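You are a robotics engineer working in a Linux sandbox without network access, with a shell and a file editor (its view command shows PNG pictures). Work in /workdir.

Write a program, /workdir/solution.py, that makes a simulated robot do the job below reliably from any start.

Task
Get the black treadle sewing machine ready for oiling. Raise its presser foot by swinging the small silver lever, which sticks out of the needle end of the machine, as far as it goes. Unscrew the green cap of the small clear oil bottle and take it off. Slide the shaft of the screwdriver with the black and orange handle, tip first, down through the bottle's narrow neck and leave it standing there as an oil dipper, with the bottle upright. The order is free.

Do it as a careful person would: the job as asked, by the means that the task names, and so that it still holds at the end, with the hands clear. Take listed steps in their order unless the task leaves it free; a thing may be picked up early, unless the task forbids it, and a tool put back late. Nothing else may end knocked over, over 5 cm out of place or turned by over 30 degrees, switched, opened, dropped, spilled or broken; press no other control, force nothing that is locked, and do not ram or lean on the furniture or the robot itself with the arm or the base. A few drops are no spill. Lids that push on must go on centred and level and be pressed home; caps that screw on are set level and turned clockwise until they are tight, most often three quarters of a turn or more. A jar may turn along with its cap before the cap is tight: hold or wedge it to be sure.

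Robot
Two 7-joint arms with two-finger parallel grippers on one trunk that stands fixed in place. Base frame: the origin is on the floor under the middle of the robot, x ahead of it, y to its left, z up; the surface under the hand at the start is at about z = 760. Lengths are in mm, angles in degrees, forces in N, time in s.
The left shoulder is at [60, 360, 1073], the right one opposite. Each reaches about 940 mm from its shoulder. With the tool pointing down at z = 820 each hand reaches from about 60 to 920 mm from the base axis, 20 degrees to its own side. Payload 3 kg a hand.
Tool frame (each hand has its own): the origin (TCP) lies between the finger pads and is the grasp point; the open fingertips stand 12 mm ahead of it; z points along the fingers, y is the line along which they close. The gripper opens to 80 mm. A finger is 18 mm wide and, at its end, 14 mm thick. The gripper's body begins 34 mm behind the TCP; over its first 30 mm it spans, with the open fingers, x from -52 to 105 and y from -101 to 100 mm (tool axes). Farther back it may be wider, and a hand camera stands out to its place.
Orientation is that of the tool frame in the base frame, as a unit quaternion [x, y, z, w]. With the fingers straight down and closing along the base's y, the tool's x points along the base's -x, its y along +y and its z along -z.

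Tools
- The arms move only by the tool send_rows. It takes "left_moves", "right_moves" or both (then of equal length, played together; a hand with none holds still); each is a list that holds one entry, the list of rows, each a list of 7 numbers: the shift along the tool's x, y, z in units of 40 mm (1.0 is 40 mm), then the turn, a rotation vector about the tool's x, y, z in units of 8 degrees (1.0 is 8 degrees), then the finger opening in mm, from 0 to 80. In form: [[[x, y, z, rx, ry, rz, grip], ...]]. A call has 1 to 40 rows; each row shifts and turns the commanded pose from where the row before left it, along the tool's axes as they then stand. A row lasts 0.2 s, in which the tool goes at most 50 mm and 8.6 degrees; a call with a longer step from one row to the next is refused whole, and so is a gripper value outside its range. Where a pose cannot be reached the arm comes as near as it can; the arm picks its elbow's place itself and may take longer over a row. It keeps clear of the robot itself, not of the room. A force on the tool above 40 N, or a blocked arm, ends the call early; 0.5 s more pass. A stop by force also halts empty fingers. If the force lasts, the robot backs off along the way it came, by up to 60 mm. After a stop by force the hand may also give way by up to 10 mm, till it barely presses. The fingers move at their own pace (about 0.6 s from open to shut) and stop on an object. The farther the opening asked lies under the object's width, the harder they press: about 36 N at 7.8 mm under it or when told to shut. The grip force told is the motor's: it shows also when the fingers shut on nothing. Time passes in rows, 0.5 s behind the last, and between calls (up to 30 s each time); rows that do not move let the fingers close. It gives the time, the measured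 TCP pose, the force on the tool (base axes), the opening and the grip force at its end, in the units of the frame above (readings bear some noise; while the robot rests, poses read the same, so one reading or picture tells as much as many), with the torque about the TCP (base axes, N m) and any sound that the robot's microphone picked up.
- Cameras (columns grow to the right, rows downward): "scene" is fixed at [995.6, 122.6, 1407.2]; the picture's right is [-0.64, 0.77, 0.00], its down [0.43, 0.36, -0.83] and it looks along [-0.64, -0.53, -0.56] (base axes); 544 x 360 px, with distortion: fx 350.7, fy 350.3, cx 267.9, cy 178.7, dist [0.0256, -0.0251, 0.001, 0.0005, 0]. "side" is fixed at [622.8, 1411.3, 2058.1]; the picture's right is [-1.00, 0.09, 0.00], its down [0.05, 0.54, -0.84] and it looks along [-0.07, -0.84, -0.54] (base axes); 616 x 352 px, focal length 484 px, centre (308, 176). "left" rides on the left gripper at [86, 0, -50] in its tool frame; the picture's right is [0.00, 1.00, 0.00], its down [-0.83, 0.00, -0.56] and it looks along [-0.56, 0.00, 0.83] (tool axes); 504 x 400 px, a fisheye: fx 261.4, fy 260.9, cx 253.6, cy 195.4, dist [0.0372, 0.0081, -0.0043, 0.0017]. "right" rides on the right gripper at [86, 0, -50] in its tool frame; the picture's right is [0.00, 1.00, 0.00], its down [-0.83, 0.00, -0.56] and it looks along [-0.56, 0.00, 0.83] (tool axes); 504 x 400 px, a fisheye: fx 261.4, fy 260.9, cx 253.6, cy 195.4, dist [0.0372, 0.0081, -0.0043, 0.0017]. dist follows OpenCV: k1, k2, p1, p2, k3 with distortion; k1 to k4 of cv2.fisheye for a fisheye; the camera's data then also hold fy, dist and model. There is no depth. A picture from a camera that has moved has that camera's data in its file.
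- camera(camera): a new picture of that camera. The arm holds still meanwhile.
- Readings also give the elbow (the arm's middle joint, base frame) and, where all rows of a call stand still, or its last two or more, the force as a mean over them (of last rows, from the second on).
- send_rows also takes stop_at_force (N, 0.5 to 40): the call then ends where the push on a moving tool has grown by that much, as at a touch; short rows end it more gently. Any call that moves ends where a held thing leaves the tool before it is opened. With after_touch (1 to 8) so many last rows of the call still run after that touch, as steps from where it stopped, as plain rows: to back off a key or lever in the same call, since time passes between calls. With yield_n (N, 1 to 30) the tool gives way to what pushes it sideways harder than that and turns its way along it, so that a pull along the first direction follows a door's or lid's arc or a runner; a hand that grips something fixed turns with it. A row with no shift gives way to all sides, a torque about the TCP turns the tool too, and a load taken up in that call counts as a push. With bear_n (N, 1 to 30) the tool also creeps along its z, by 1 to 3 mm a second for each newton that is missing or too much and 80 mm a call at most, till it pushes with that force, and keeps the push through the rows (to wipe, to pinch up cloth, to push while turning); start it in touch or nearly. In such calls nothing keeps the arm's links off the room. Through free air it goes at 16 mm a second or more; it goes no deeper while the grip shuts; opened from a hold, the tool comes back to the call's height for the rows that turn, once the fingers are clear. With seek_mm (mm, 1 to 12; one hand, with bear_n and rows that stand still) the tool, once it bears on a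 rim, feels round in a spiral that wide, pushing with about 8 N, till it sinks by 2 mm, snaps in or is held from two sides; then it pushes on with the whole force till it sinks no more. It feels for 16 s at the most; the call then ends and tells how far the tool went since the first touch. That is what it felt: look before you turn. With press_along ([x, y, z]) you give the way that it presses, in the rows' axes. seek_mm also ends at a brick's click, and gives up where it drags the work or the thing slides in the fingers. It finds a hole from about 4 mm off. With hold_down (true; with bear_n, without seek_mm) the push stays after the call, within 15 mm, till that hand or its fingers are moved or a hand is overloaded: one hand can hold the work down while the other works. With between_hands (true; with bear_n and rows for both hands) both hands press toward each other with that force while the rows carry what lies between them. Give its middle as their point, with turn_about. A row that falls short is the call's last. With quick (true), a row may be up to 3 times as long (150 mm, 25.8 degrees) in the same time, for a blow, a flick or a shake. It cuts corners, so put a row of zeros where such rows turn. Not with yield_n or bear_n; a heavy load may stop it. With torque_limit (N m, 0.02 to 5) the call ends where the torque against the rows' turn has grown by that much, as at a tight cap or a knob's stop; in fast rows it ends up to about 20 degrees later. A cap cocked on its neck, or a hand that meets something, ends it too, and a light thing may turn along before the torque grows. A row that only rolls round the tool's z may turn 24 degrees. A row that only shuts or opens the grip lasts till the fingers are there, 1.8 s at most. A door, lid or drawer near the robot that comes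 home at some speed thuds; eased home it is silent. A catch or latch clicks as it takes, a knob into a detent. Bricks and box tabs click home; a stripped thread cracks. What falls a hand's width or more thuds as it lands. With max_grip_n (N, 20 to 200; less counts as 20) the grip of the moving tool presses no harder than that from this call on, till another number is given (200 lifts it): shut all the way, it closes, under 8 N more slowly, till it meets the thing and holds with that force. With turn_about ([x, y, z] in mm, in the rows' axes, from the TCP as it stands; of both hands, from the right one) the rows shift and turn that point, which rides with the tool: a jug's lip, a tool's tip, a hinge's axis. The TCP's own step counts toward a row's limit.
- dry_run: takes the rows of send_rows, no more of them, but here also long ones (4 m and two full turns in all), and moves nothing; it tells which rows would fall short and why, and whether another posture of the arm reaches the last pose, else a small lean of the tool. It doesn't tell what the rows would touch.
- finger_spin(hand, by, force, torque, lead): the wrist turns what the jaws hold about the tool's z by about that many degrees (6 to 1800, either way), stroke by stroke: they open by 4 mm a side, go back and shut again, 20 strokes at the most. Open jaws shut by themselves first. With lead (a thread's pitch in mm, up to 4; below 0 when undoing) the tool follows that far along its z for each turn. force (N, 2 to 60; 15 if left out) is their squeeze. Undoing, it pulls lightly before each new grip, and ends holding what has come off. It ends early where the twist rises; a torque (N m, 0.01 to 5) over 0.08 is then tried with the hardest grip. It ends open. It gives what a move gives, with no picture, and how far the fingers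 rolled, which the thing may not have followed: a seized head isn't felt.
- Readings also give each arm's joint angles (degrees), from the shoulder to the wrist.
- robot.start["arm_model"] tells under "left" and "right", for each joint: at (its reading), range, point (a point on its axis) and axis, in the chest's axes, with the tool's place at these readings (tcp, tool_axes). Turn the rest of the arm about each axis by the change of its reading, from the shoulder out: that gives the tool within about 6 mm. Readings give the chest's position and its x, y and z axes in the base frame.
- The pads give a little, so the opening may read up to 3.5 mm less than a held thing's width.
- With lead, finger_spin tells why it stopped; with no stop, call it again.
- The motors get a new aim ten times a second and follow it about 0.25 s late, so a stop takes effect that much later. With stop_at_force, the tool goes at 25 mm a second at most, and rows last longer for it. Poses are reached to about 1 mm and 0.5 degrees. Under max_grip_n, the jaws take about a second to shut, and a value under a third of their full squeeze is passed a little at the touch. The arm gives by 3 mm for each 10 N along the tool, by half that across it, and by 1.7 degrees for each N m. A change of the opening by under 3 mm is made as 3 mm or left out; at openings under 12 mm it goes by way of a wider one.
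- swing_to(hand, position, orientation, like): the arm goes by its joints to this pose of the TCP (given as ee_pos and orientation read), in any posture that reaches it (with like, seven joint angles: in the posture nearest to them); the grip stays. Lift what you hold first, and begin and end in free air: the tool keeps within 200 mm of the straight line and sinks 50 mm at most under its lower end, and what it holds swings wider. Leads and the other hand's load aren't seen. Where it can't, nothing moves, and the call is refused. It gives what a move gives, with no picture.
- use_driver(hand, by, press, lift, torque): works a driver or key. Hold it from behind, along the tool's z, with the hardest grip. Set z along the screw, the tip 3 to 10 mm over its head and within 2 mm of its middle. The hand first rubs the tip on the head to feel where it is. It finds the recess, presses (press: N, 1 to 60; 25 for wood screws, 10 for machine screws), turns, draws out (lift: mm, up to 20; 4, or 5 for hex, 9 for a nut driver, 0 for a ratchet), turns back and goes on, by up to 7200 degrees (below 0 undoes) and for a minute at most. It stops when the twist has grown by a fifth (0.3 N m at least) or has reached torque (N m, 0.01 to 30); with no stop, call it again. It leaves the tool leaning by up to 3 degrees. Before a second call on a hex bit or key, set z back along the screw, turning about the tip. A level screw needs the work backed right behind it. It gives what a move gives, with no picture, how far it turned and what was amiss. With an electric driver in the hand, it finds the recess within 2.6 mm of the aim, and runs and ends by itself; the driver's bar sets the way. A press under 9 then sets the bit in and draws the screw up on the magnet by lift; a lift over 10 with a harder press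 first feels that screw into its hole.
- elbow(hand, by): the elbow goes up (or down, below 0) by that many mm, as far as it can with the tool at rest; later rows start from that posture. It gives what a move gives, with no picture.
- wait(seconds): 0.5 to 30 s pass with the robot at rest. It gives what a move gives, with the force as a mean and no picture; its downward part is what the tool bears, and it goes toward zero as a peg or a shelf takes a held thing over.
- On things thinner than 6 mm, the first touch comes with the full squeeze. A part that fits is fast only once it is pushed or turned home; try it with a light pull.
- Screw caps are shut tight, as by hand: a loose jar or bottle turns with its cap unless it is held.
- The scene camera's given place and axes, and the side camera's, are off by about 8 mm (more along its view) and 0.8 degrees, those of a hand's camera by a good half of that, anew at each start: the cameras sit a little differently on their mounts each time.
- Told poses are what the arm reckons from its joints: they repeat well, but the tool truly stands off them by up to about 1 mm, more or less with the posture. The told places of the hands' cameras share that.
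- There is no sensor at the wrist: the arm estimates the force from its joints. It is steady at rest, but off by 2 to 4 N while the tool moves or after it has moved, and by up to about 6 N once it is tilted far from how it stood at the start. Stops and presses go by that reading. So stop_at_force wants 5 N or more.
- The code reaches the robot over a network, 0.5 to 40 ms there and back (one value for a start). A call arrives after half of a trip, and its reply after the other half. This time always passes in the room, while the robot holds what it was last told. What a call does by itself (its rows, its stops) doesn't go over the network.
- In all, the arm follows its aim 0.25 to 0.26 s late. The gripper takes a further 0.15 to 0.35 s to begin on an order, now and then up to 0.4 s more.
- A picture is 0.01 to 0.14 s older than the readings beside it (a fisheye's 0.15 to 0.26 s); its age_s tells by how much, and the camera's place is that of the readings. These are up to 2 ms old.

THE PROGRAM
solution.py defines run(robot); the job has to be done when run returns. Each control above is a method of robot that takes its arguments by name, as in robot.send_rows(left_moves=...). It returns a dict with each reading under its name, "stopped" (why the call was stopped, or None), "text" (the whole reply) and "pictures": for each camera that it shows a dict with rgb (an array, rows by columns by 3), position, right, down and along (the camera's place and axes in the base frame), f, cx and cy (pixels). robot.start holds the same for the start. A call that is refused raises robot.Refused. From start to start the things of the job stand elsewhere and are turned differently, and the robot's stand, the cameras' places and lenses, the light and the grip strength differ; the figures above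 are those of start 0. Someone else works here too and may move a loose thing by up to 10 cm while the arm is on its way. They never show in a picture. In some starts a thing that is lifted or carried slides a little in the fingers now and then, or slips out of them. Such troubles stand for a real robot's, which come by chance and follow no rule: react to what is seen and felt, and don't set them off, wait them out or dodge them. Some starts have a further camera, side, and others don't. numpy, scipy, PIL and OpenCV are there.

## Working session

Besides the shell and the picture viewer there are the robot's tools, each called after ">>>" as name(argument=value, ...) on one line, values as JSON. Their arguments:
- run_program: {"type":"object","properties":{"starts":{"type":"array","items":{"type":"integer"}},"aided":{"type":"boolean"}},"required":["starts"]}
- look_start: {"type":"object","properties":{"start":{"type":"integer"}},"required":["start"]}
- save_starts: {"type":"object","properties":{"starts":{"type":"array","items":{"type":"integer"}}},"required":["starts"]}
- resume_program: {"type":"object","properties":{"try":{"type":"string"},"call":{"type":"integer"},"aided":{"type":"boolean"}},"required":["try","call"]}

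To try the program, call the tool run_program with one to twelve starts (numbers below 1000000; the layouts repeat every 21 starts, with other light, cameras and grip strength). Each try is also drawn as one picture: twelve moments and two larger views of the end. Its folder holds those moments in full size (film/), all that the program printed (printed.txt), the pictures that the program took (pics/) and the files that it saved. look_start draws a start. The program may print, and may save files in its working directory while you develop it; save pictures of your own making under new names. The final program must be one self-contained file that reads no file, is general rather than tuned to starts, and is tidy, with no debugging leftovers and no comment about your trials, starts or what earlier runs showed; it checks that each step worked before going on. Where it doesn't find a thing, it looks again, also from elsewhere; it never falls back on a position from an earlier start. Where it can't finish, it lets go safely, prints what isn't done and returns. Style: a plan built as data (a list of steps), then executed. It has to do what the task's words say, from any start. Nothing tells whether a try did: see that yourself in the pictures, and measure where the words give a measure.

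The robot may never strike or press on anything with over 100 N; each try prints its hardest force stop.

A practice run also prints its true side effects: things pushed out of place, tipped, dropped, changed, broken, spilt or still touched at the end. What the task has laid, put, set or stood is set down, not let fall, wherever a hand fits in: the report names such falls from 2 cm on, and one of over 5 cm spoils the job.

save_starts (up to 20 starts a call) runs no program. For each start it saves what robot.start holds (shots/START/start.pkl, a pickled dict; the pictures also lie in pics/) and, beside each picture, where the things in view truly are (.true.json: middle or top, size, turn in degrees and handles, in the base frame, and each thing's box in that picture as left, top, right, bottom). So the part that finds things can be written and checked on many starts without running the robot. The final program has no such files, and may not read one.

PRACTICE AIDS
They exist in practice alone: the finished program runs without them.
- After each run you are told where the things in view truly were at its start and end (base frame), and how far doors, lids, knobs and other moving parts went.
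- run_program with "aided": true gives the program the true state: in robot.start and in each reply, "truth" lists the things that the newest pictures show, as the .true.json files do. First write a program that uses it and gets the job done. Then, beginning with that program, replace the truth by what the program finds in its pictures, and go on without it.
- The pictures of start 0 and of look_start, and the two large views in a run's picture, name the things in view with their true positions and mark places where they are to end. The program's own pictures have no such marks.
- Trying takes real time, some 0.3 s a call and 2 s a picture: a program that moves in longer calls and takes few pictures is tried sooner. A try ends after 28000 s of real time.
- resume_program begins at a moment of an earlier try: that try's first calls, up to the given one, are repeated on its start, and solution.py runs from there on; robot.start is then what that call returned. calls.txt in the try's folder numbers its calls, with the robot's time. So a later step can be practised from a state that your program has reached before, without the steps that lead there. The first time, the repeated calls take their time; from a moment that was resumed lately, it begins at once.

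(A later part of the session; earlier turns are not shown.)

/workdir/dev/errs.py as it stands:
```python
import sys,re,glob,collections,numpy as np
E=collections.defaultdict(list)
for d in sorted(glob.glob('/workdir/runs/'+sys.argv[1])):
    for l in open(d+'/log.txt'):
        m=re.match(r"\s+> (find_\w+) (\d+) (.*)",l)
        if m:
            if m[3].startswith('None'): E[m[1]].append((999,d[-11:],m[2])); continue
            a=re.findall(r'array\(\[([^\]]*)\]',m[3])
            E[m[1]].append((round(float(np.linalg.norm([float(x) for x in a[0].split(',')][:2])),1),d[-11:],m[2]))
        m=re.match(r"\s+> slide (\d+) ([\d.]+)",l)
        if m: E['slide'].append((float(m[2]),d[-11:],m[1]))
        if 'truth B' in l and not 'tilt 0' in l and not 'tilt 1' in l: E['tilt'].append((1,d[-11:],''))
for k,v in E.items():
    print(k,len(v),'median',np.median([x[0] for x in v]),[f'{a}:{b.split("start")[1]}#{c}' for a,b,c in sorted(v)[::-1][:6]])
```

>>> run_program(starts=[46,47,48,49,50,51,52,53,75,76,63,64], aided=true)

```text
start 46: the program ran to its end; ended at 180 s after 109 calls; force stops 0; side effects: none; picture: runs/024_start46/film.png
truly, at the start (base frame, mm): treadle machine foot lever middle [684.0, -399.0, 885.0], turned to 0.0 degrees (shut 0.0, open 50.0); hair oil bottle middle [503.0, -406.0, 835.0], turned -47.0 degrees; cross screwdriver middle [670.0, -179.0, 775.0], turned -86.0 degrees; thread cop middle [360.0, -495.0, 921.0], turned -135.0 degrees; thread cop middle [312.0, -478.0, 921.0], turned -135.0 degrees; thread cop middle [322.0, -528.0, 921.0], turned -135.0 degrees; hair oil cap middle [503.0, -406.0, 908.0], turned -47.0 degrees; thread cop middle [360.0, -499.0, 876.0], turned -135.0 degrees; thread cop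 middle [316.0, -476.0, 876.0], turned -135.0 degrees; tall plastic jar middle [331.0, -500.0, 887.0], turned -135.0 degrees; thread cop middle [318.0, -526.0, 876.0], turned -135.0 degrees; treadle machine hand wheel middle [455.0, -669.0, 919.0], turned to 0.0 degrees (shut 0.0, open 360.0); thread cop middle [360.0, -504.0, 831.0], turned -135.0 degrees; thread cop middle [320.0, -474.0, 831.0], turned -135.0 degrees; thread cop middle [314.0, -524.0, 831.0], turned -135.0 degrees; treadle machine stitch dial middle [479.0, -585.0, 839.0], turned to 0.0 degrees (shut 0.0, open 140.0)
truly, at the end (base frame, mm): treadle machine foot lever middle [689.0, -404.0, 847.0], turned to 50.0 degrees (shut 0.0, open 50.0); hair oil bottle middle [503.0, -406.0, 835.0], turned -47.0 degrees; cross screwdriver middle [500.0, -405.0, 909.0], turned -161.0 degrees; thread cop middle [322.0, -528.0, 921.0], turned -135.0 degrees; thread cop middle [312.0, -478.0, 921.0], turned -135.0 degrees; thread cop middle [360.0, -495.0, 921.0], turned -135.0 degrees; thread cop middle [318.0, -526.0, 876.0], turned -135.0 degrees; treadle machine hand wheel middle [455.0, -669.0, 919.0], turned to 0.0 degrees (shut 0.0, open 360.0); thread cop middle [316.0, -476.0, 876.0], turned -135.0 degrees; tall plastic jar middle [331.0, -500.0, 887.0], turned -135.0 degrees; thread cop middle [360.0, -499.0, 876.0], turned -135.0 degrees; thread cop middle [314.0, -524.0, 831.0], turned -135.0 degrees; thread cop middle [360.0, -504.0, 831.0], turned -135.0 degrees; thread cop middle [320.0, -474.0, 831.0], turned -135.0 degrees
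truly, parts that move: treadle machine foot lever turns from 0 (shut) to 50 (open) degrees: 0 at the start, 0 to 50 on the way, 50 at the end; treadle machine hand wheel turns from 0 (shut) to 360 (open) degrees: 0 at the start, 0 to 0 on the way, 0 at the end; treadle machine stitch dial turns from 0 (shut) to 140 (open) degrees: 0 at the start, 0 to 0 on the way, 0 at the end; treadle machine needle bar slides from 0 (shut) to 28 (open) mm: 0 at the start, 0 to 0 on the way, 0 at the end; treadle machine presser foot slides from 0 (shut) to 12 (open) mm: 0 at the start, 0 to 11.5 on the way, 11.5 at the end
The machine is ready for oiling.

start 47: the program ran to its end; ended at 195 s after 109 calls; force stops 0; side effects: none; picture: runs/024_start47/film.png
truly, at the start (base frame, mm): treadle machine foot lever middle [858.0, 225.0, 885.0], turned to 0.0 degrees (shut 0.0, open 50.0); hair oil bottle middle [737.0, 50.0, 835.0], turned -48.0 degrees; cross screwdriver middle [662.0, 172.0, 775.0], turned 38.0 degrees; hair oil cap middle [737.0, 50.0, 908.0], turned -48.0 degrees
truly, at the end (base frame, mm): treadle machine foot lever middle [863.0, 230.0, 847.0], turned to 50.0 degrees (shut 0.0, open 50.0); hair oil bottle middle [737.0, 49.0, 835.0], turned -43.0 degrees; cross screwdriver middle [737.0, 45.0, 909.0], turned -95.0 degrees; yellow leggings middle [-5.0, 801.0, 1415.0], its own corners [[-98.0, 740.0, 849.0], [148.0, 898.0, 931.0], [239.0, 963.0, 1507.0], [-267.0, 653.0, 1331.0]], 5% lying open
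truly, parts that move: treadle machine foot lever turns from 0 (shut) to 50 (open) degrees: 0 at the start, 0 to 50 on the way, 50 at the end; treadle machine needle bar slides from 0 (shut) to 28 (open) mm: 0 at the start, 0 to 0 on the way, 0 at the end; treadle machine presser foot slides from 0 (shut) to 12 (open) mm: 0 at the start, 0 to 11.5 on the way, 11.5 at the end; treadle machine stitch dial turns from 0 (shut) to 140 (open) degrees: 0 at the start, 0 to 0 on the way, 0 at the end
The machine is ready for oiling.

start 48: the program ran to its end; ended at 286 s after 168 calls; force stops 0; side effects: none; picture: runs/024_start48/film.png
truly, at the start (base frame, mm): treadle machine foot lever middle [815.0, -248.0, 885.0], turned to 0.0 degrees (shut 0.0, open 50.0); hair oil bottle middle [682.0, -416.0, 835.0], turned -112.0 degrees; cross screwdriver middle [731.0, -113.0, 775.0], turned -149.0 degrees; thread cop middle [609.0, -568.0, 921.0], turned -90.0 degrees; thread cop middle [654.0, -546.0, 921.0], turned -90.0 degrees; hair oil cap middle [682.0, -416.0, 908.0], turned -112.0 degrees; thread cop middle [651.0, -596.0, 921.0], turned -90.0 degrees; thread cop middle [610.0, -563.0, 876.0], turned -90.0 degrees; thread cop middle [658.0, -548.0, 876.0], turned -90.0 degrees; tall plastic jar middle [638.0, -570.0, 887.0], turned -90.0 degrees; thread cop middle [647.0, -597.0, 876.0], turned -90.0 degrees; thread cop middle [611.0, -559.0, 831.0], turned -90.0 degrees; thread cop middle [661.0, -552.0, 831.0], turned -90.0 degrees; thread cop middle [642.0, -598.0, 831.0], turned -90.0 degrees; thread cop middle [613.0, -555.0, 786.0], turned -90.0 degrees; thread cop middle [663.0, -555.0, 786.0], turned -90.0 degrees
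truly, at the end (base frame, mm): treadle machine foot lever middle [823.0, -248.0, 847.0], turned to 50.0 degrees (shut 0.0, open 50.0); hair oil bottle middle [685.0, -423.0, 835.0], turned -97.0 degrees; cross screwdriver middle [680.0, -418.0, 909.0], turned 135.0 degrees; yellow leggings middle [614.0, 770.0, 1415.0], its own corners [[505.0, 793.0, 849.0], [790.0, 730.0, 931.0], [900.0, 711.0, 1507.0], [323.0, 850.0, 1331.0]], 5% lying open; thread cop middle [609.0, -568.0, 921.0], turned -90.0 degrees; thread cop middle [651.0, -596.0, 921.0], turned -90.0 degrees; thread cop middle [610.0, -563.0, 876.0], turned -90.0 degrees; thread cop middle [654.0, -546.0, 921.0], turned -90.0 degrees
truly, parts that move: treadle machine foot lever turns from 0 (shut) to 50 (open) degrees: 0 at the start, 0 to 50 on the way, 50 at the end; treadle machine needle bar slides from 0 (shut) to 28 (open) mm: 0 at the start, 0 to 0 on the way, 0 at the end; treadle machine stitch dial turns from 0 (shut) to 140 (open) degrees: 0 at the start, 0 to 0 on the way, 0 at the end; treadle machine presser foot slides from 0 (shut) to 12 (open) mm: 0 at the start, 0 to 11.5 on the way, 11.5 at the end; treadle machine hand wheel turns from 0 (shut) to 360 (open) degrees: 0 at the start, 0 to 0 on the way, 0 at the end
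pick up the screwdriver: the screwdriver did not seem to be where it was
The machine is ready for oiling.

start 49: the program ran to its end; ended at 226 s after 139 calls; force stops 0; side effects: none; picture: runs/024_start49/film.png
truly, at the start (base frame, mm): treadle machine foot lever middle [815.0, -148.0, 885.0], turned to 0.0 degrees (shut 0.0, open 50.0); hair oil bottle middle [633.0, -295.0, 835.0], turned -53.0 degrees; cross screwdriver middle [670.0, 39.0, 775.0], turned 41.0 degrees; hair oil cap middle [633.0, -295.0, 908.0], turned -53.0 degrees; thread cop middle [609.0, -468.0, 921.0], turned -90.0 degrees; thread cop middle [654.0, -446.0, 921.0], turned -90.0 degrees; thread cop middle [610.0, -463.0, 876.0], turned -90.0 degrees; thread cop middle [650.0, -496.0, 921.0], turned -90.0 degrees; thread cop middle [658.0, -448.0, 876.0], turned -90.0 degrees; tall plastic jar middle [638.0, -470.0, 887.0], turned -90.0 degrees; thread cop middle [646.0, -498.0, 876.0], turned -90.0 degrees; thread cop middle [611.0, -459.0, 831.0], turned -90.0 degrees; thread cop middle [661.0, -452.0, 831.0], turned -90.0 degrees; thread cop middle [642.0, -498.0, 831.0], turned -90.0 degrees; red sash middle [625.0, 266.0, 727.0], its own corners [[568.0, 319.0, 605.0], [566.0, 154.0, 761.0], [681.0, 135.0, 762.0], [681.0, 315.0, 627.0]], 54% lying open; thread cop middle [613.0, -455.0, 786.0], turned -90.0 degrees
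truly, at the end (base frame, mm): treadle machine foot lever middle [823.0, -148.0, 847.0], turned to 50.0 degrees (shut 0.0, open 50.0); hair oil bottle middle [632.0, -295.0, 835.0], turned -53.0 degrees; cross screwdriver middle [631.0, -291.0, 909.0], turned 124.0 degrees; thread cop middle [609.0, -468.0, 921.0], turned -90.0 degrees; thread cop middle [650.0, -496.0, 921.0], turned -90.0 degrees; thread cop middle [654.0, -446.0, 921.0], turned -90.0 degrees; thread cop middle [610.0, -463.0, 876.0], turned -90.0 degrees
truly, parts that move: treadle machine foot lever turns from 0 (shut) to 50 (open) degrees: 0 at the start, 0 to 50 on the way, 50 at the end; treadle machine needle bar slides from 0 (shut) to 28 (open) mm: 0 at the start, 0 to 0 on the way, 0 at the end; treadle machine presser foot slides from 0 (shut) to 12 (open) mm: 0 at the start, 0 to 11.5 on the way, 11.5 at the end; treadle machine stitch dial turns from 0 (shut) to 140 (open) degrees: 0 at the start, 0 to 0 on the way, 0 at the end; treadle machine hand wheel turns from 0 (shut) to 360 (open) degrees: 0 at the start, 0 to 0 on the way, 0 at the end
pick up the screwdriver: the screwdriver slipped out of the left hand
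The machine is ready for oiling.

start 50: the program ran to its end; ended at 216 s after 127 calls; force stops 0; side effects: none; picture: runs/024_start50/film.png
truly, at the start (base frame, mm): treadle machine foot lever middle [815.0, -148.0, 885.0], turned to 0.0 degrees (shut 0.0, open 50.0); hair oil bottle middle [612.0, -285.0, 835.0], turned -30.0 degrees; cross screwdriver middle [650.0, -29.0, 775.0], turned 109.0 degrees; thread cop middle [609.0, -468.0, 921.0], turned -90.0 degrees; hair oil cap middle [612.0, -285.0, 908.0], turned -30.0 degrees; thread cop middle [654.0, -446.0, 921.0], turned -90.0 degrees; thread cop middle [610.0, -463.0, 876.0], turned -90.0 degrees; thread cop middle [650.0, -496.0, 921.0], turned -90.0 degrees; tall plastic jar middle [638.0, -470.0, 887.0], turned -90.0 degrees; thread cop middle [658.0, -448.0, 876.0], turned -90.0 degrees; thread cop middle [646.0, -498.0, 876.0], turned -90.0 degrees; thread cop middle [611.0, -459.0, 831.0], turned -90.0 degrees; thread cop middle [642.0, -498.0, 831.0], turned -90.0 degrees; thread cop middle [661.0, -452.0, 831.0], turned -90.0 degrees; thread cop middle [613.0, -455.0, 786.0], turned -90.0 degrees; tied bundle middle [834.0, 217.0, 798.0], turned -90.0 degrees
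truly, at the end (base frame, mm): treadle machine foot lever middle [823.0, -148.0, 847.0], turned to 50.0 degrees (shut 0.0, open 50.0); hair oil bottle middle [612.0, -285.0, 835.0], turned -30.0 degrees; cross screwdriver middle [609.0, -280.0, 909.0], turned 111.0 degrees; yellow leggings middle [614.0, 870.0, 1415.0], its own corners [[505.0, 893.0, 849.0], [790.0, 830.0, 931.0], [900.0, 811.0, 1507.0], [323.0, 950.0, 1331.0]], 5% lying open; thread cop middle [609.0, -468.0, 921.0], turned -90.0 degrees; thread cop middle [650.0, -496.0, 921.0], turned -90.0 degrees; thread cop middle [654.0, -446.0, 921.0], turned -90.0 degrees; thread cop middle [610.0, -463.0, 876.0], turned -90.0 degrees
truly, parts that move: treadle machine foot lever turns from 0 (shut) to 50 (open) degrees: 0 at the start, 0 to 50 on the way, 50 at the end; treadle machine needle bar slides from 0 (shut) to 28 (open) mm: 0 at the start, 0 to 0 on the way, 0 at the end; treadle machine presser foot slides from 0 (shut) to 12 (open) mm: 0 at the start, 0 to 11.5 on the way, 11.5 at the end; treadle machine stitch dial turns from 0 (shut) to 140 (open) degrees: 0 at the start, 0 to 0 on the way, 0 at the end; treadle machine hand wheel turns from 0 (shut) to 360 (open) degrees: 0 at the start, 0 to 0 on the way, 0 at the end
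pick up the screwdriver: the screwdriver did not seem to be where it was
The machine is ready for oiling.

start 51: the program ran to its end; ended at 223 s after 120 calls; force stops 0; side effects: none; picture: runs/024_start51/film.png
truly, at the start (base frame, mm): treadle machine foot lever middle [894.0, 260.0, 885.0], turned to 0.0 degrees (shut 0.0, open 50.0); hair oil bottle middle [764.0, 96.0, 835.0], turned 32.0 degrees; cross screwdriver middle [793.0, 301.0, 775.0], turned 170.0 degrees; hair oil cap middle [764.0, 96.0, 908.0], turned 32.0 degrees; tied bundle middle [648.0, 532.0, 798.0], turned -45.0 degrees; red sash middle [466.0, 418.0, 727.0], its own corners [[388.0, 415.0, 605.0], [504.0, 297.0, 761.0], [598.0, 365.0, 762.0], [471.0, 492.0, 627.0]], 54% lying open
truly, at the end (base frame, mm): treadle machine foot lever middle [899.0, 265.0, 847.0], turned to 50.0 degrees (shut 0.0, open 50.0); hair oil bottle middle [764.0, 96.0, 835.0], turned 32.0 degrees; cross screwdriver middle [764.0, 102.0, 909.0], turned 93.0 degrees
truly, parts that move: treadle machine foot lever turns from 0 (shut) to 50 (open) degrees: 0 at the start, 0 to 50 on the way, 50 at the end; treadle machine needle bar slides from 0 (shut) to 28 (open) mm: 0 at the start, 0 to 0 on the way, 0 at the end; treadle machine presser foot slides from 0 (shut) to 12 (open) mm: 0 at the start, 0 to 11.5 on the way, 11.5 at the end; treadle machine stitch dial turns from 0 (shut) to 140 (open) degrees: 0 at the start, 0 to 0 on the way, 0 at the end
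pick up the screwdriver: the screwdriver did not seem to be where it was
The machine is ready for oiling.

start 52: the program ran to its end; ended at 200 s after 122 calls; force stops 0; side effects: none; picture: runs/024_start52/film.png
truly, at the start (base frame, mm): treadle machine foot lever middle [815.0, -148.0, 885.0], turned to 0.0 degrees (shut 0.0, open 50.0); hair oil bottle middle [689.0, -144.0, 835.0], turned -111.0 degrees; cross screwdriver middle [647.0, 19.0, 775.0], turned -114.0 degrees; thread cop middle [609.0, -468.0, 921.0], turned -90.0 degrees; thread cop middle [654.0, -446.0, 921.0], turned -90.0 degrees; thread cop middle [651.0, -496.0, 921.0], turned -90.0 degrees; thread cop middle [610.0, -463.0, 876.0], turned -90.0 degrees; thread cop middle [658.0, -448.0, 876.0], turned -90.0 degrees; tall plastic jar middle [638.0, -470.0, 887.0], turned -90.0 degrees; thread cop middle [647.0, -497.0, 876.0], turned -90.0 degrees; thread cop middle [611.0, -459.0, 831.0], turned -90.0 degrees; thread cop middle [661.0, -452.0, 831.0], turned -90.0 degrees; thread cop middle [642.0, -498.0, 831.0], turned -90.0 degrees; thread cop middle [613.0, -455.0, 786.0], turned -90.0 degrees; hair oil cap middle [689.0, -144.0, 908.0], turned -111.0 degrees; thread cop middle [663.0, -455.0, 786.0], turned -90.0 degrees
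truly, at the end (base frame, mm): treadle machine foot lever middle [823.0, -148.0, 847.0], turned to 50.0 degrees (shut 0.0, open 50.0); hair oil bottle middle [688.0, -145.0, 835.0], turned -110.0 degrees; cross screwdriver middle [684.0, -146.0, 909.0], turned -167.0 degrees; thread cop middle [609.0, -468.0, 921.0], turned -90.0 degrees; thread cop middle [651.0, -496.0, 921.0], turned -90.0 degrees; thread cop middle [610.0, -463.0, 876.0], turned -90.0 degrees; thread cop middle [647.0, -497.0, 876.0], turned -90.0 degrees; thread cop middle [654.0, -446.0, 921.0], turned -90.0 degrees; yellow leggings middle [614.0, 870.0, 1415.0], its own corners [[505.0, 893.0, 849.0], [790.0, 830.0, 931.0], [900.0, 811.0, 1507.0], [323.0, 950.0, 1331.0]], 5% lying open; tall plastic jar middle [638.0, -470.0, 887.0], turned -90.0 degrees; thread cop middle [611.0, -459.0, 831.0], turned -90.0 degrees; thread cop middle [642.0, -498.0, 831.0], turned -90.0 degrees
truly, parts that move: treadle machine foot lever turns from 0 (shut) to 50 (open) degrees: 0 at the start, 0 to 50 on the way, 50 at the end; treadle machine needle bar slides from 0 (shut) to 28 (open) mm: 0 at the start, 0 to 0 on the way, 0 at the end; treadle machine presser foot slides from 0 (shut) to 12 (open) mm: 0 at the start, 0 to 11.5 on the way, 11.5 at the end; treadle machine stitch dial turns from 0 (shut) to 140 (open) degrees: 0 at the start, 0 to 0 on the way, 0 at the end; treadle machine hand wheel turns from 0 (shut) to 360 (open) degrees: 0 at the start, 0 to 0 on the way, 0 at the end
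The machine is ready for oiling.

start 53: the program ran to its end; ended at 315 s after 204 calls; force stops 0; side effects: none; picture: runs/024_start53/film.png
truly, at the start (base frame, mm): treadle machine foot lever middle [815.0, -148.0, 885.0], turned to 0.0 degrees (shut 0.0, open 50.0); hair oil bottle middle [637.0, -327.0, 835.0], turned -124.0 degrees; cross screwdriver middle [640.0, -31.0, 775.0], turned 68.0 degrees; thread cop middle [609.0, -468.0, 921.0], turned -90.0 degrees; thread cop middle [651.0, -496.0, 921.0], turned -90.0 degrees; thread cop middle [654.0, -446.0, 921.0], turned -90.0 degrees; thread cop middle [610.0, -463.0, 876.0], turned -90.0 degrees; hair oil cap middle [637.0, -327.0, 908.0], turned -124.0 degrees; thread cop middle [647.0, -497.0, 876.0], turned -90.0 degrees; thread cop middle [658.0, -448.0, 876.0], turned -90.0 degrees; tall plastic jar middle [638.0, -470.0, 887.0], turned -90.0 degrees; thread cop middle [611.0, -459.0, 831.0], turned -90.0 degrees; thread cop middle [642.0, -498.0, 831.0], turned -90.0 degrees; thread cop middle [661.0, -452.0, 831.0], turned -90.0 degrees
truly, at the end (base frame, mm): treadle machine foot lever middle [823.0, -148.0, 847.0], turned to 50.0 degrees (shut 0.0, open 50.0); hair oil bottle middle [639.0, -328.0, 835.0], turned -118.0 degrees; cross screwdriver middle [640.0, -328.0, 909.0], turned -74.0 degrees; yellow leggings middle [614.0, 870.0, 1415.0], its own corners [[505.0, 893.0, 849.0], [790.0, 830.0, 931.0], [900.0, 811.0, 1507.0], [323.0, 950.0, 1331.0]], 5% lying open; thread cop middle [609.0, -468.0, 921.0], turned -90.0 degrees
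truly, parts that move: treadle machine foot lever turns from 0 (shut) to 50 (open) degrees: 0 at the start, 0 to 50 on the way, 50 at the end; treadle machine needle bar slides from 0 (shut) to 28 (open) mm: 0 at the start, 0 to 0 on the way, 0 at the end; treadle machine presser foot slides from 0 (shut) to 12 (open) mm: 0 at the start, 0 to 11.5 on the way, 11.5 at the end; treadle machine stitch dial turns from 0 (shut) to 140 (open) degrees: 0 at the start, 0 to 0 on the way, 0 at the end; treadle machine hand wheel turns from 0 (shut) to 360 (open) degrees: 0 at the start, 0 to 0 on the way, 0 at the end
stand the screwdriver in the bottle: the screwdriver slipped out of the right hand
The machine is ready for oiling.

start 75: the program ran to its end; ended at 256 s after 170 calls; force stops 0; side effects: none; picture: runs/024_start75/film.png
truly, at the start (base frame, mm): treadle machine foot lever middle [684.0, -399.0, 885.0], turned to 0.0 degrees (shut 0.0, open 50.0); hair oil bottle middle [515.0, -361.0, 835.0], turned -22.0 degrees; cross screwdriver middle [720.0, -283.0, 775.0], turned 73.0 degrees; thread cop middle [360.0, -495.0, 921.0], turned -135.0 degrees; thread cop middle [322.0, -528.0, 921.0], turned -135.0 degrees; thread cop middle [312.0, -478.0, 921.0], turned -135.0 degrees; thread cop middle [360.0, -499.0, 876.0], turned -135.0 degrees; thread cop middle [318.0, -526.0, 876.0], turned -135.0 degrees; thread cop middle [316.0, -476.0, 876.0], turned -135.0 degrees; tall plastic jar middle [331.0, -500.0, 887.0], turned -135.0 degrees; treadle machine hand wheel middle [455.0, -669.0, 919.0], turned to 0.0 degrees (shut 0.0, open 360.0); hair oil cap middle [515.0, -361.0, 908.0], turned -22.0 degrees; thread cop middle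 [360.0, -504.0, 831.0], turned -135.0 degrees; thread cop middle [314.0, -524.0, 831.0], turned -135.0 degrees; thread cop middle [320.0, -474.0, 831.0], turned -135.0 degrees; treadle machine stitch dial middle [479.0, -585.0, 839.0], turned to 0.0 degrees (shut 0.0, open 140.0)
truly, at the end (base frame, mm): treadle machine foot lever middle [689.0, -404.0, 847.0], turned to 50.0 degrees (shut 0.0, open 50.0); hair oil bottle middle [515.0, -361.0, 835.0], turned -23.0 degrees; cross screwdriver middle [514.0, -355.0, 909.0], turned 111.0 degrees; thread cop middle [322.0, -528.0, 921.0], turned -135.0 degrees; thread cop middle [312.0, -478.0, 921.0], turned -135.0 degrees; thread cop middle [360.0, -495.0, 921.0], turned -135.0 degrees; thread cop middle [318.0, -526.0, 876.0], turned -135.0 degrees; treadle machine hand wheel middle [455.0, -669.0, 919.0], turned to 0.0 degrees (shut 0.0, open 360.0); thread cop middle [316.0, -476.0, 876.0], turned -135.0 degrees; tall plastic jar middle [331.0, -500.0, 887.0], turned -135.0 degrees; thread cop middle [360.0, -499.0, 876.0], turned -135.0 degrees; thread cop middle [314.0, -524.0, 831.0], turned -135.0 degrees; thread cop middle [360.0, -504.0, 831.0], turned -135.0 degrees; thread cop middle [320.0, -474.0, 831.0], turned -135.0 degrees
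truly, parts that move: treadle machine foot lever turns from 0 (shut) to 50 (open) degrees: 0 at the start, 0 to 50 on the way, 50 at the end; treadle machine hand wheel turns from 0 (shut) to 360 (open) degrees: 0 at the start, 0 to 0 on the way, 0 at the end; treadle machine stitch dial turns from 0 (shut) to 140 (open) degrees: 0 at the start, 0 to 0 on the way, 0 at the end; treadle machine needle bar slides from 0 (shut) to 28 (open) mm: 0 at the start, 0 to 0 on the way, 0 at the end; treadle machine presser foot slides from 0 (shut) to 12 (open) mm: 0 at the start, 0 to 11.5 on the way, 11.5 at the end
pick up the screwdriver: the screwdriver slipped out of the right hand
pick up the screwdriver: the screwdriver slipped out of the right hand
The machine is ready for oiling.

start 76: the program ran to its end; ended at 352 s after 216 calls; force stops 0; side effects: none; picture: runs/024_start76/film.png
truly, at the start (base frame, mm): treadle machine foot lever middle [815.0, -148.0, 885.0], turned to 0.0 degrees (shut 0.0, open 50.0); hair oil bottle middle [653.0, -80.0, 835.0], turned -148.0 degrees; cross screwdriver middle [774.0, -29.0, 775.0], turned 91.0 degrees; hair oil cap middle [653.0, -80.0, 908.0], turned -149.0 degrees; thread cop middle [609.0, -468.0, 921.0], turned -90.0 degrees; thread cop middle [654.0, -446.0, 921.0], turned -90.0 degrees; thread cop middle [610.0, -463.0, 876.0], turned -90.0 degrees; thread cop middle [651.0, -496.0, 921.0], turned -90.0 degrees; thread cop middle [658.0, -448.0, 876.0], turned -90.0 degrees; tall plastic jar middle [638.0, -470.0, 887.0], turned -90.0 degrees; tied bundle middle [834.0, 218.0, 798.0], turned -90.0 degrees
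truly, at the end (base frame, mm): treadle machine foot lever middle [823.0, -148.0, 847.0], turned to 50.0 degrees (shut 0.0, open 50.0); hair oil bottle middle [671.0, -103.0, 835.0], turned -147.0 degrees; cross screwdriver middle [672.0, -98.0, 909.0], turned 71.0 degrees; yellow leggings middle [614.0, 870.0, 1415.0], its own corners [[505.0, 893.0, 849.0], [790.0, 830.0, 931.0], [900.0, 811.0, 1507.0], [323.0, 950.0, 1331.0]], 5% lying open; thread cop middle [609.0, -468.0, 921.0], turned -90.0 degrees; thread cop middle [651.0, -496.0, 921.0], turned -90.0 degrees; thread cop middle [654.0, -446.0, 921.0], turned -90.0 degrees; thread cop middle [610.0, -463.0, 876.0], turned -90.0 degrees
truly, parts that move: treadle machine foot lever turns from 0 (shut) to 50 (open) degrees: 0 at the start, 0 to 50 on the way, 50 at the end; treadle machine needle bar slides from 0 (shut) to 28 (open) mm: 0 at the start, 0 to 0 on the way, 0 at the end; treadle machine presser foot slides from 0 (shut) to 12 (open) mm: 0 at the start, 0 to 11.5 on the way, 11.5 at the end; treadle machine stitch dial turns from 0 (shut) to 140 (open) degrees: 0 at the start, 0 to 0 on the way, 0 at the end
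pick up the screwdriver: the screwdriver did not seem to be where it was
stand the screwdriver in the bottle: the screwdriver slipped out of the left hand
stand the screwdriver in the bottle: the screwdriver slipped out of the left hand
The machine is ready for oiling.

start 63: the program ran to its end; ended at 196 s after 124 calls; force stops 0; side effects: none; picture: runs/024_start63/film.png
truly, at the start (base frame, mm): treadle machine foot lever middle [613.0, -469.0, 885.0], turned to 0.0 degrees (shut 0.0, open 50.0); hair oil bottle middle [477.0, -400.0, 835.0], turned 34.0 degrees; cross screwdriver middle [692.0, -293.0, 775.0], turned 79.0 degrees; thread cop middle [289.0, -566.0, 921.0], turned -135.0 degrees; thread cop middle [242.0, -549.0, 921.0], turned -135.0 degrees; thread cop middle [251.0, -598.0, 921.0], turned -135.0 degrees; hair oil cap middle [477.0, -400.0, 908.0], turned 34.0 degrees; thread cop middle [290.0, -570.0, 876.0], turned -135.0 degrees; treadle machine hand wheel middle [385.0, -740.0, 919.0], turned to 0.0 degrees (shut 0.0, open 360.0); thread cop middle [245.0, -547.0, 876.0], turned -135.0 degrees; tall plastic jar middle [261.0, -571.0, 887.0], turned -135.0 degrees; thread cop middle [247.0, -597.0, 876.0], turned -135.0 degrees; treadle machine needle bar middle [597.0, -506.0, 881.0], slid to 0.0 (shut 0.0, open 28.0); treadle machine stitch dial middle [408.0, -656.0, 839.0], turned to 0.0 degrees (shut 0.0, open 140.0); thread cop middle [289.0, -574.0, 831.0], turned -135.0 degrees; thread cop middle [249.0, -544.0, 831.0], turned -135.0 degrees
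truly, at the end (base frame, mm): treadle machine foot lever middle [618.0, -474.0, 847.0], turned to 50.0 degrees (shut 0.0, open 50.0); hair oil bottle middle [476.0, -400.0, 835.0], turned 35.0 degrees; cross screwdriver middle [479.0, -398.0, 909.0], turned 26.0 degrees; thread cop middle [251.0, -598.0, 921.0], turned -135.0 degrees; thread cop middle [242.0, -549.0, 921.0], turned -135.0 degrees; thread cop middle [289.0, -566.0, 921.0], turned -135.0 degrees; thread cop middle [247.0, -597.0, 876.0], turned -135.0 degrees; thread cop middle [245.0, -547.0, 876.0], turned -135.0 degrees; tall plastic jar middle [261.0, -571.0, 887.0], turned -135.0 degrees; thread cop middle [290.0, -570.0, 876.0], turned -135.0 degrees; thread cop middle [243.0, -594.0, 831.0], turned -135.0 degrees; treadle machine hand wheel middle [385.0, -740.0, 919.0], turned to 0.0 degrees (shut 0.0, open 360.0); thread cop middle [249.0, -544.0, 831.0], turned -135.0 degrees; thread cop middle [289.0, -574.0, 831.0], turned -135.0 degrees
truly, parts that move: treadle machine foot lever turns from 0 (shut) to 50 (open) degrees: 0 at the start, 0 to 50 on the way, 50 at the end; treadle machine hand wheel turns from 0 (shut) to 360 (open) degrees: 0 at the start, 0 to 0 on the way, 0 at the end; treadle machine needle bar slides from 0 (shut) to 28 (open) mm: 0 at the start, 0 to 0 on the way, 0 at the end; treadle machine stitch dial turns from 0 (shut) to 140 (open) degrees: 0 at the start, 0 to 0 on the way, 0 at the end; treadle machine presser foot slides from 0 (shut) to 12 (open) mm: 0 at the start, 0 to 11.5 on the way, 11.5 at the end
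The machine is ready for oiling.

start 64: the program ran to its end; ended at 188 s after 114 calls; force stops 0; side effects: none; picture: runs/024_start64/film.png
truly, at the start (base frame, mm): treadle machine foot lever middle [858.0, 225.0, 885.0], turned to 0.0 degrees (shut 0.0, open 50.0); hair oil bottle middle [733.0, 175.0, 835.0], turned -73.0 degrees; cross screwdriver middle [665.0, 276.0, 775.0], turned -163.0 degrees; hair oil cap middle [733.0, 175.0, 908.0], turned -73.0 degrees; tied bundle middle [613.0, 497.0, 798.0], turned -45.0 degrees; thread cop middle [938.0, -147.0, 921.0], turned -45.0 degrees; thread cop middle [955.0, -100.0, 921.0], turned -45.0 degrees
truly, at the end (base frame, mm): treadle machine foot lever middle [863.0, 230.0, 847.0], turned to 50.0 degrees (shut 0.0, open 50.0); hair oil bottle middle [732.0, 175.0, 835.0], turned -73.0 degrees; cross screwdriver middle [732.0, 176.0, 909.0], turned -66.0 degrees; yellow leggings middle [-5.0, 801.0, 1415.0], its own corners [[-98.0, 740.0, 849.0], [148.0, 898.0, 931.0], [239.0, 963.0, 1507.0], [-267.0, 653.0, 1331.0]], 5% lying open
truly, parts that move: treadle machine foot lever turns from 0 (shut) to 50 (open) degrees: 0 at the start, 0 to 50 on the way, 50 at the end; treadle machine needle bar slides from 0 (shut) to 28 (open) mm: 0 at the start, 0 to 0 on the way, 0 at the end; treadle machine presser foot slides from 0 (shut) to 12 (open) mm: 0 at the start, 0 to 11.5 on the way, 11.5 at the end; treadle machine stitch dial turns from 0 (shut) to 140 (open) degrees: 0 at the start, 0 to 0 on the way, 0 at the end; treadle machine hand wheel turns from 0 (shut) to 360 (open) degrees: 0 at the start, 0 to 0 on the way, 0 at the end
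The machine is ready for oiling.
```

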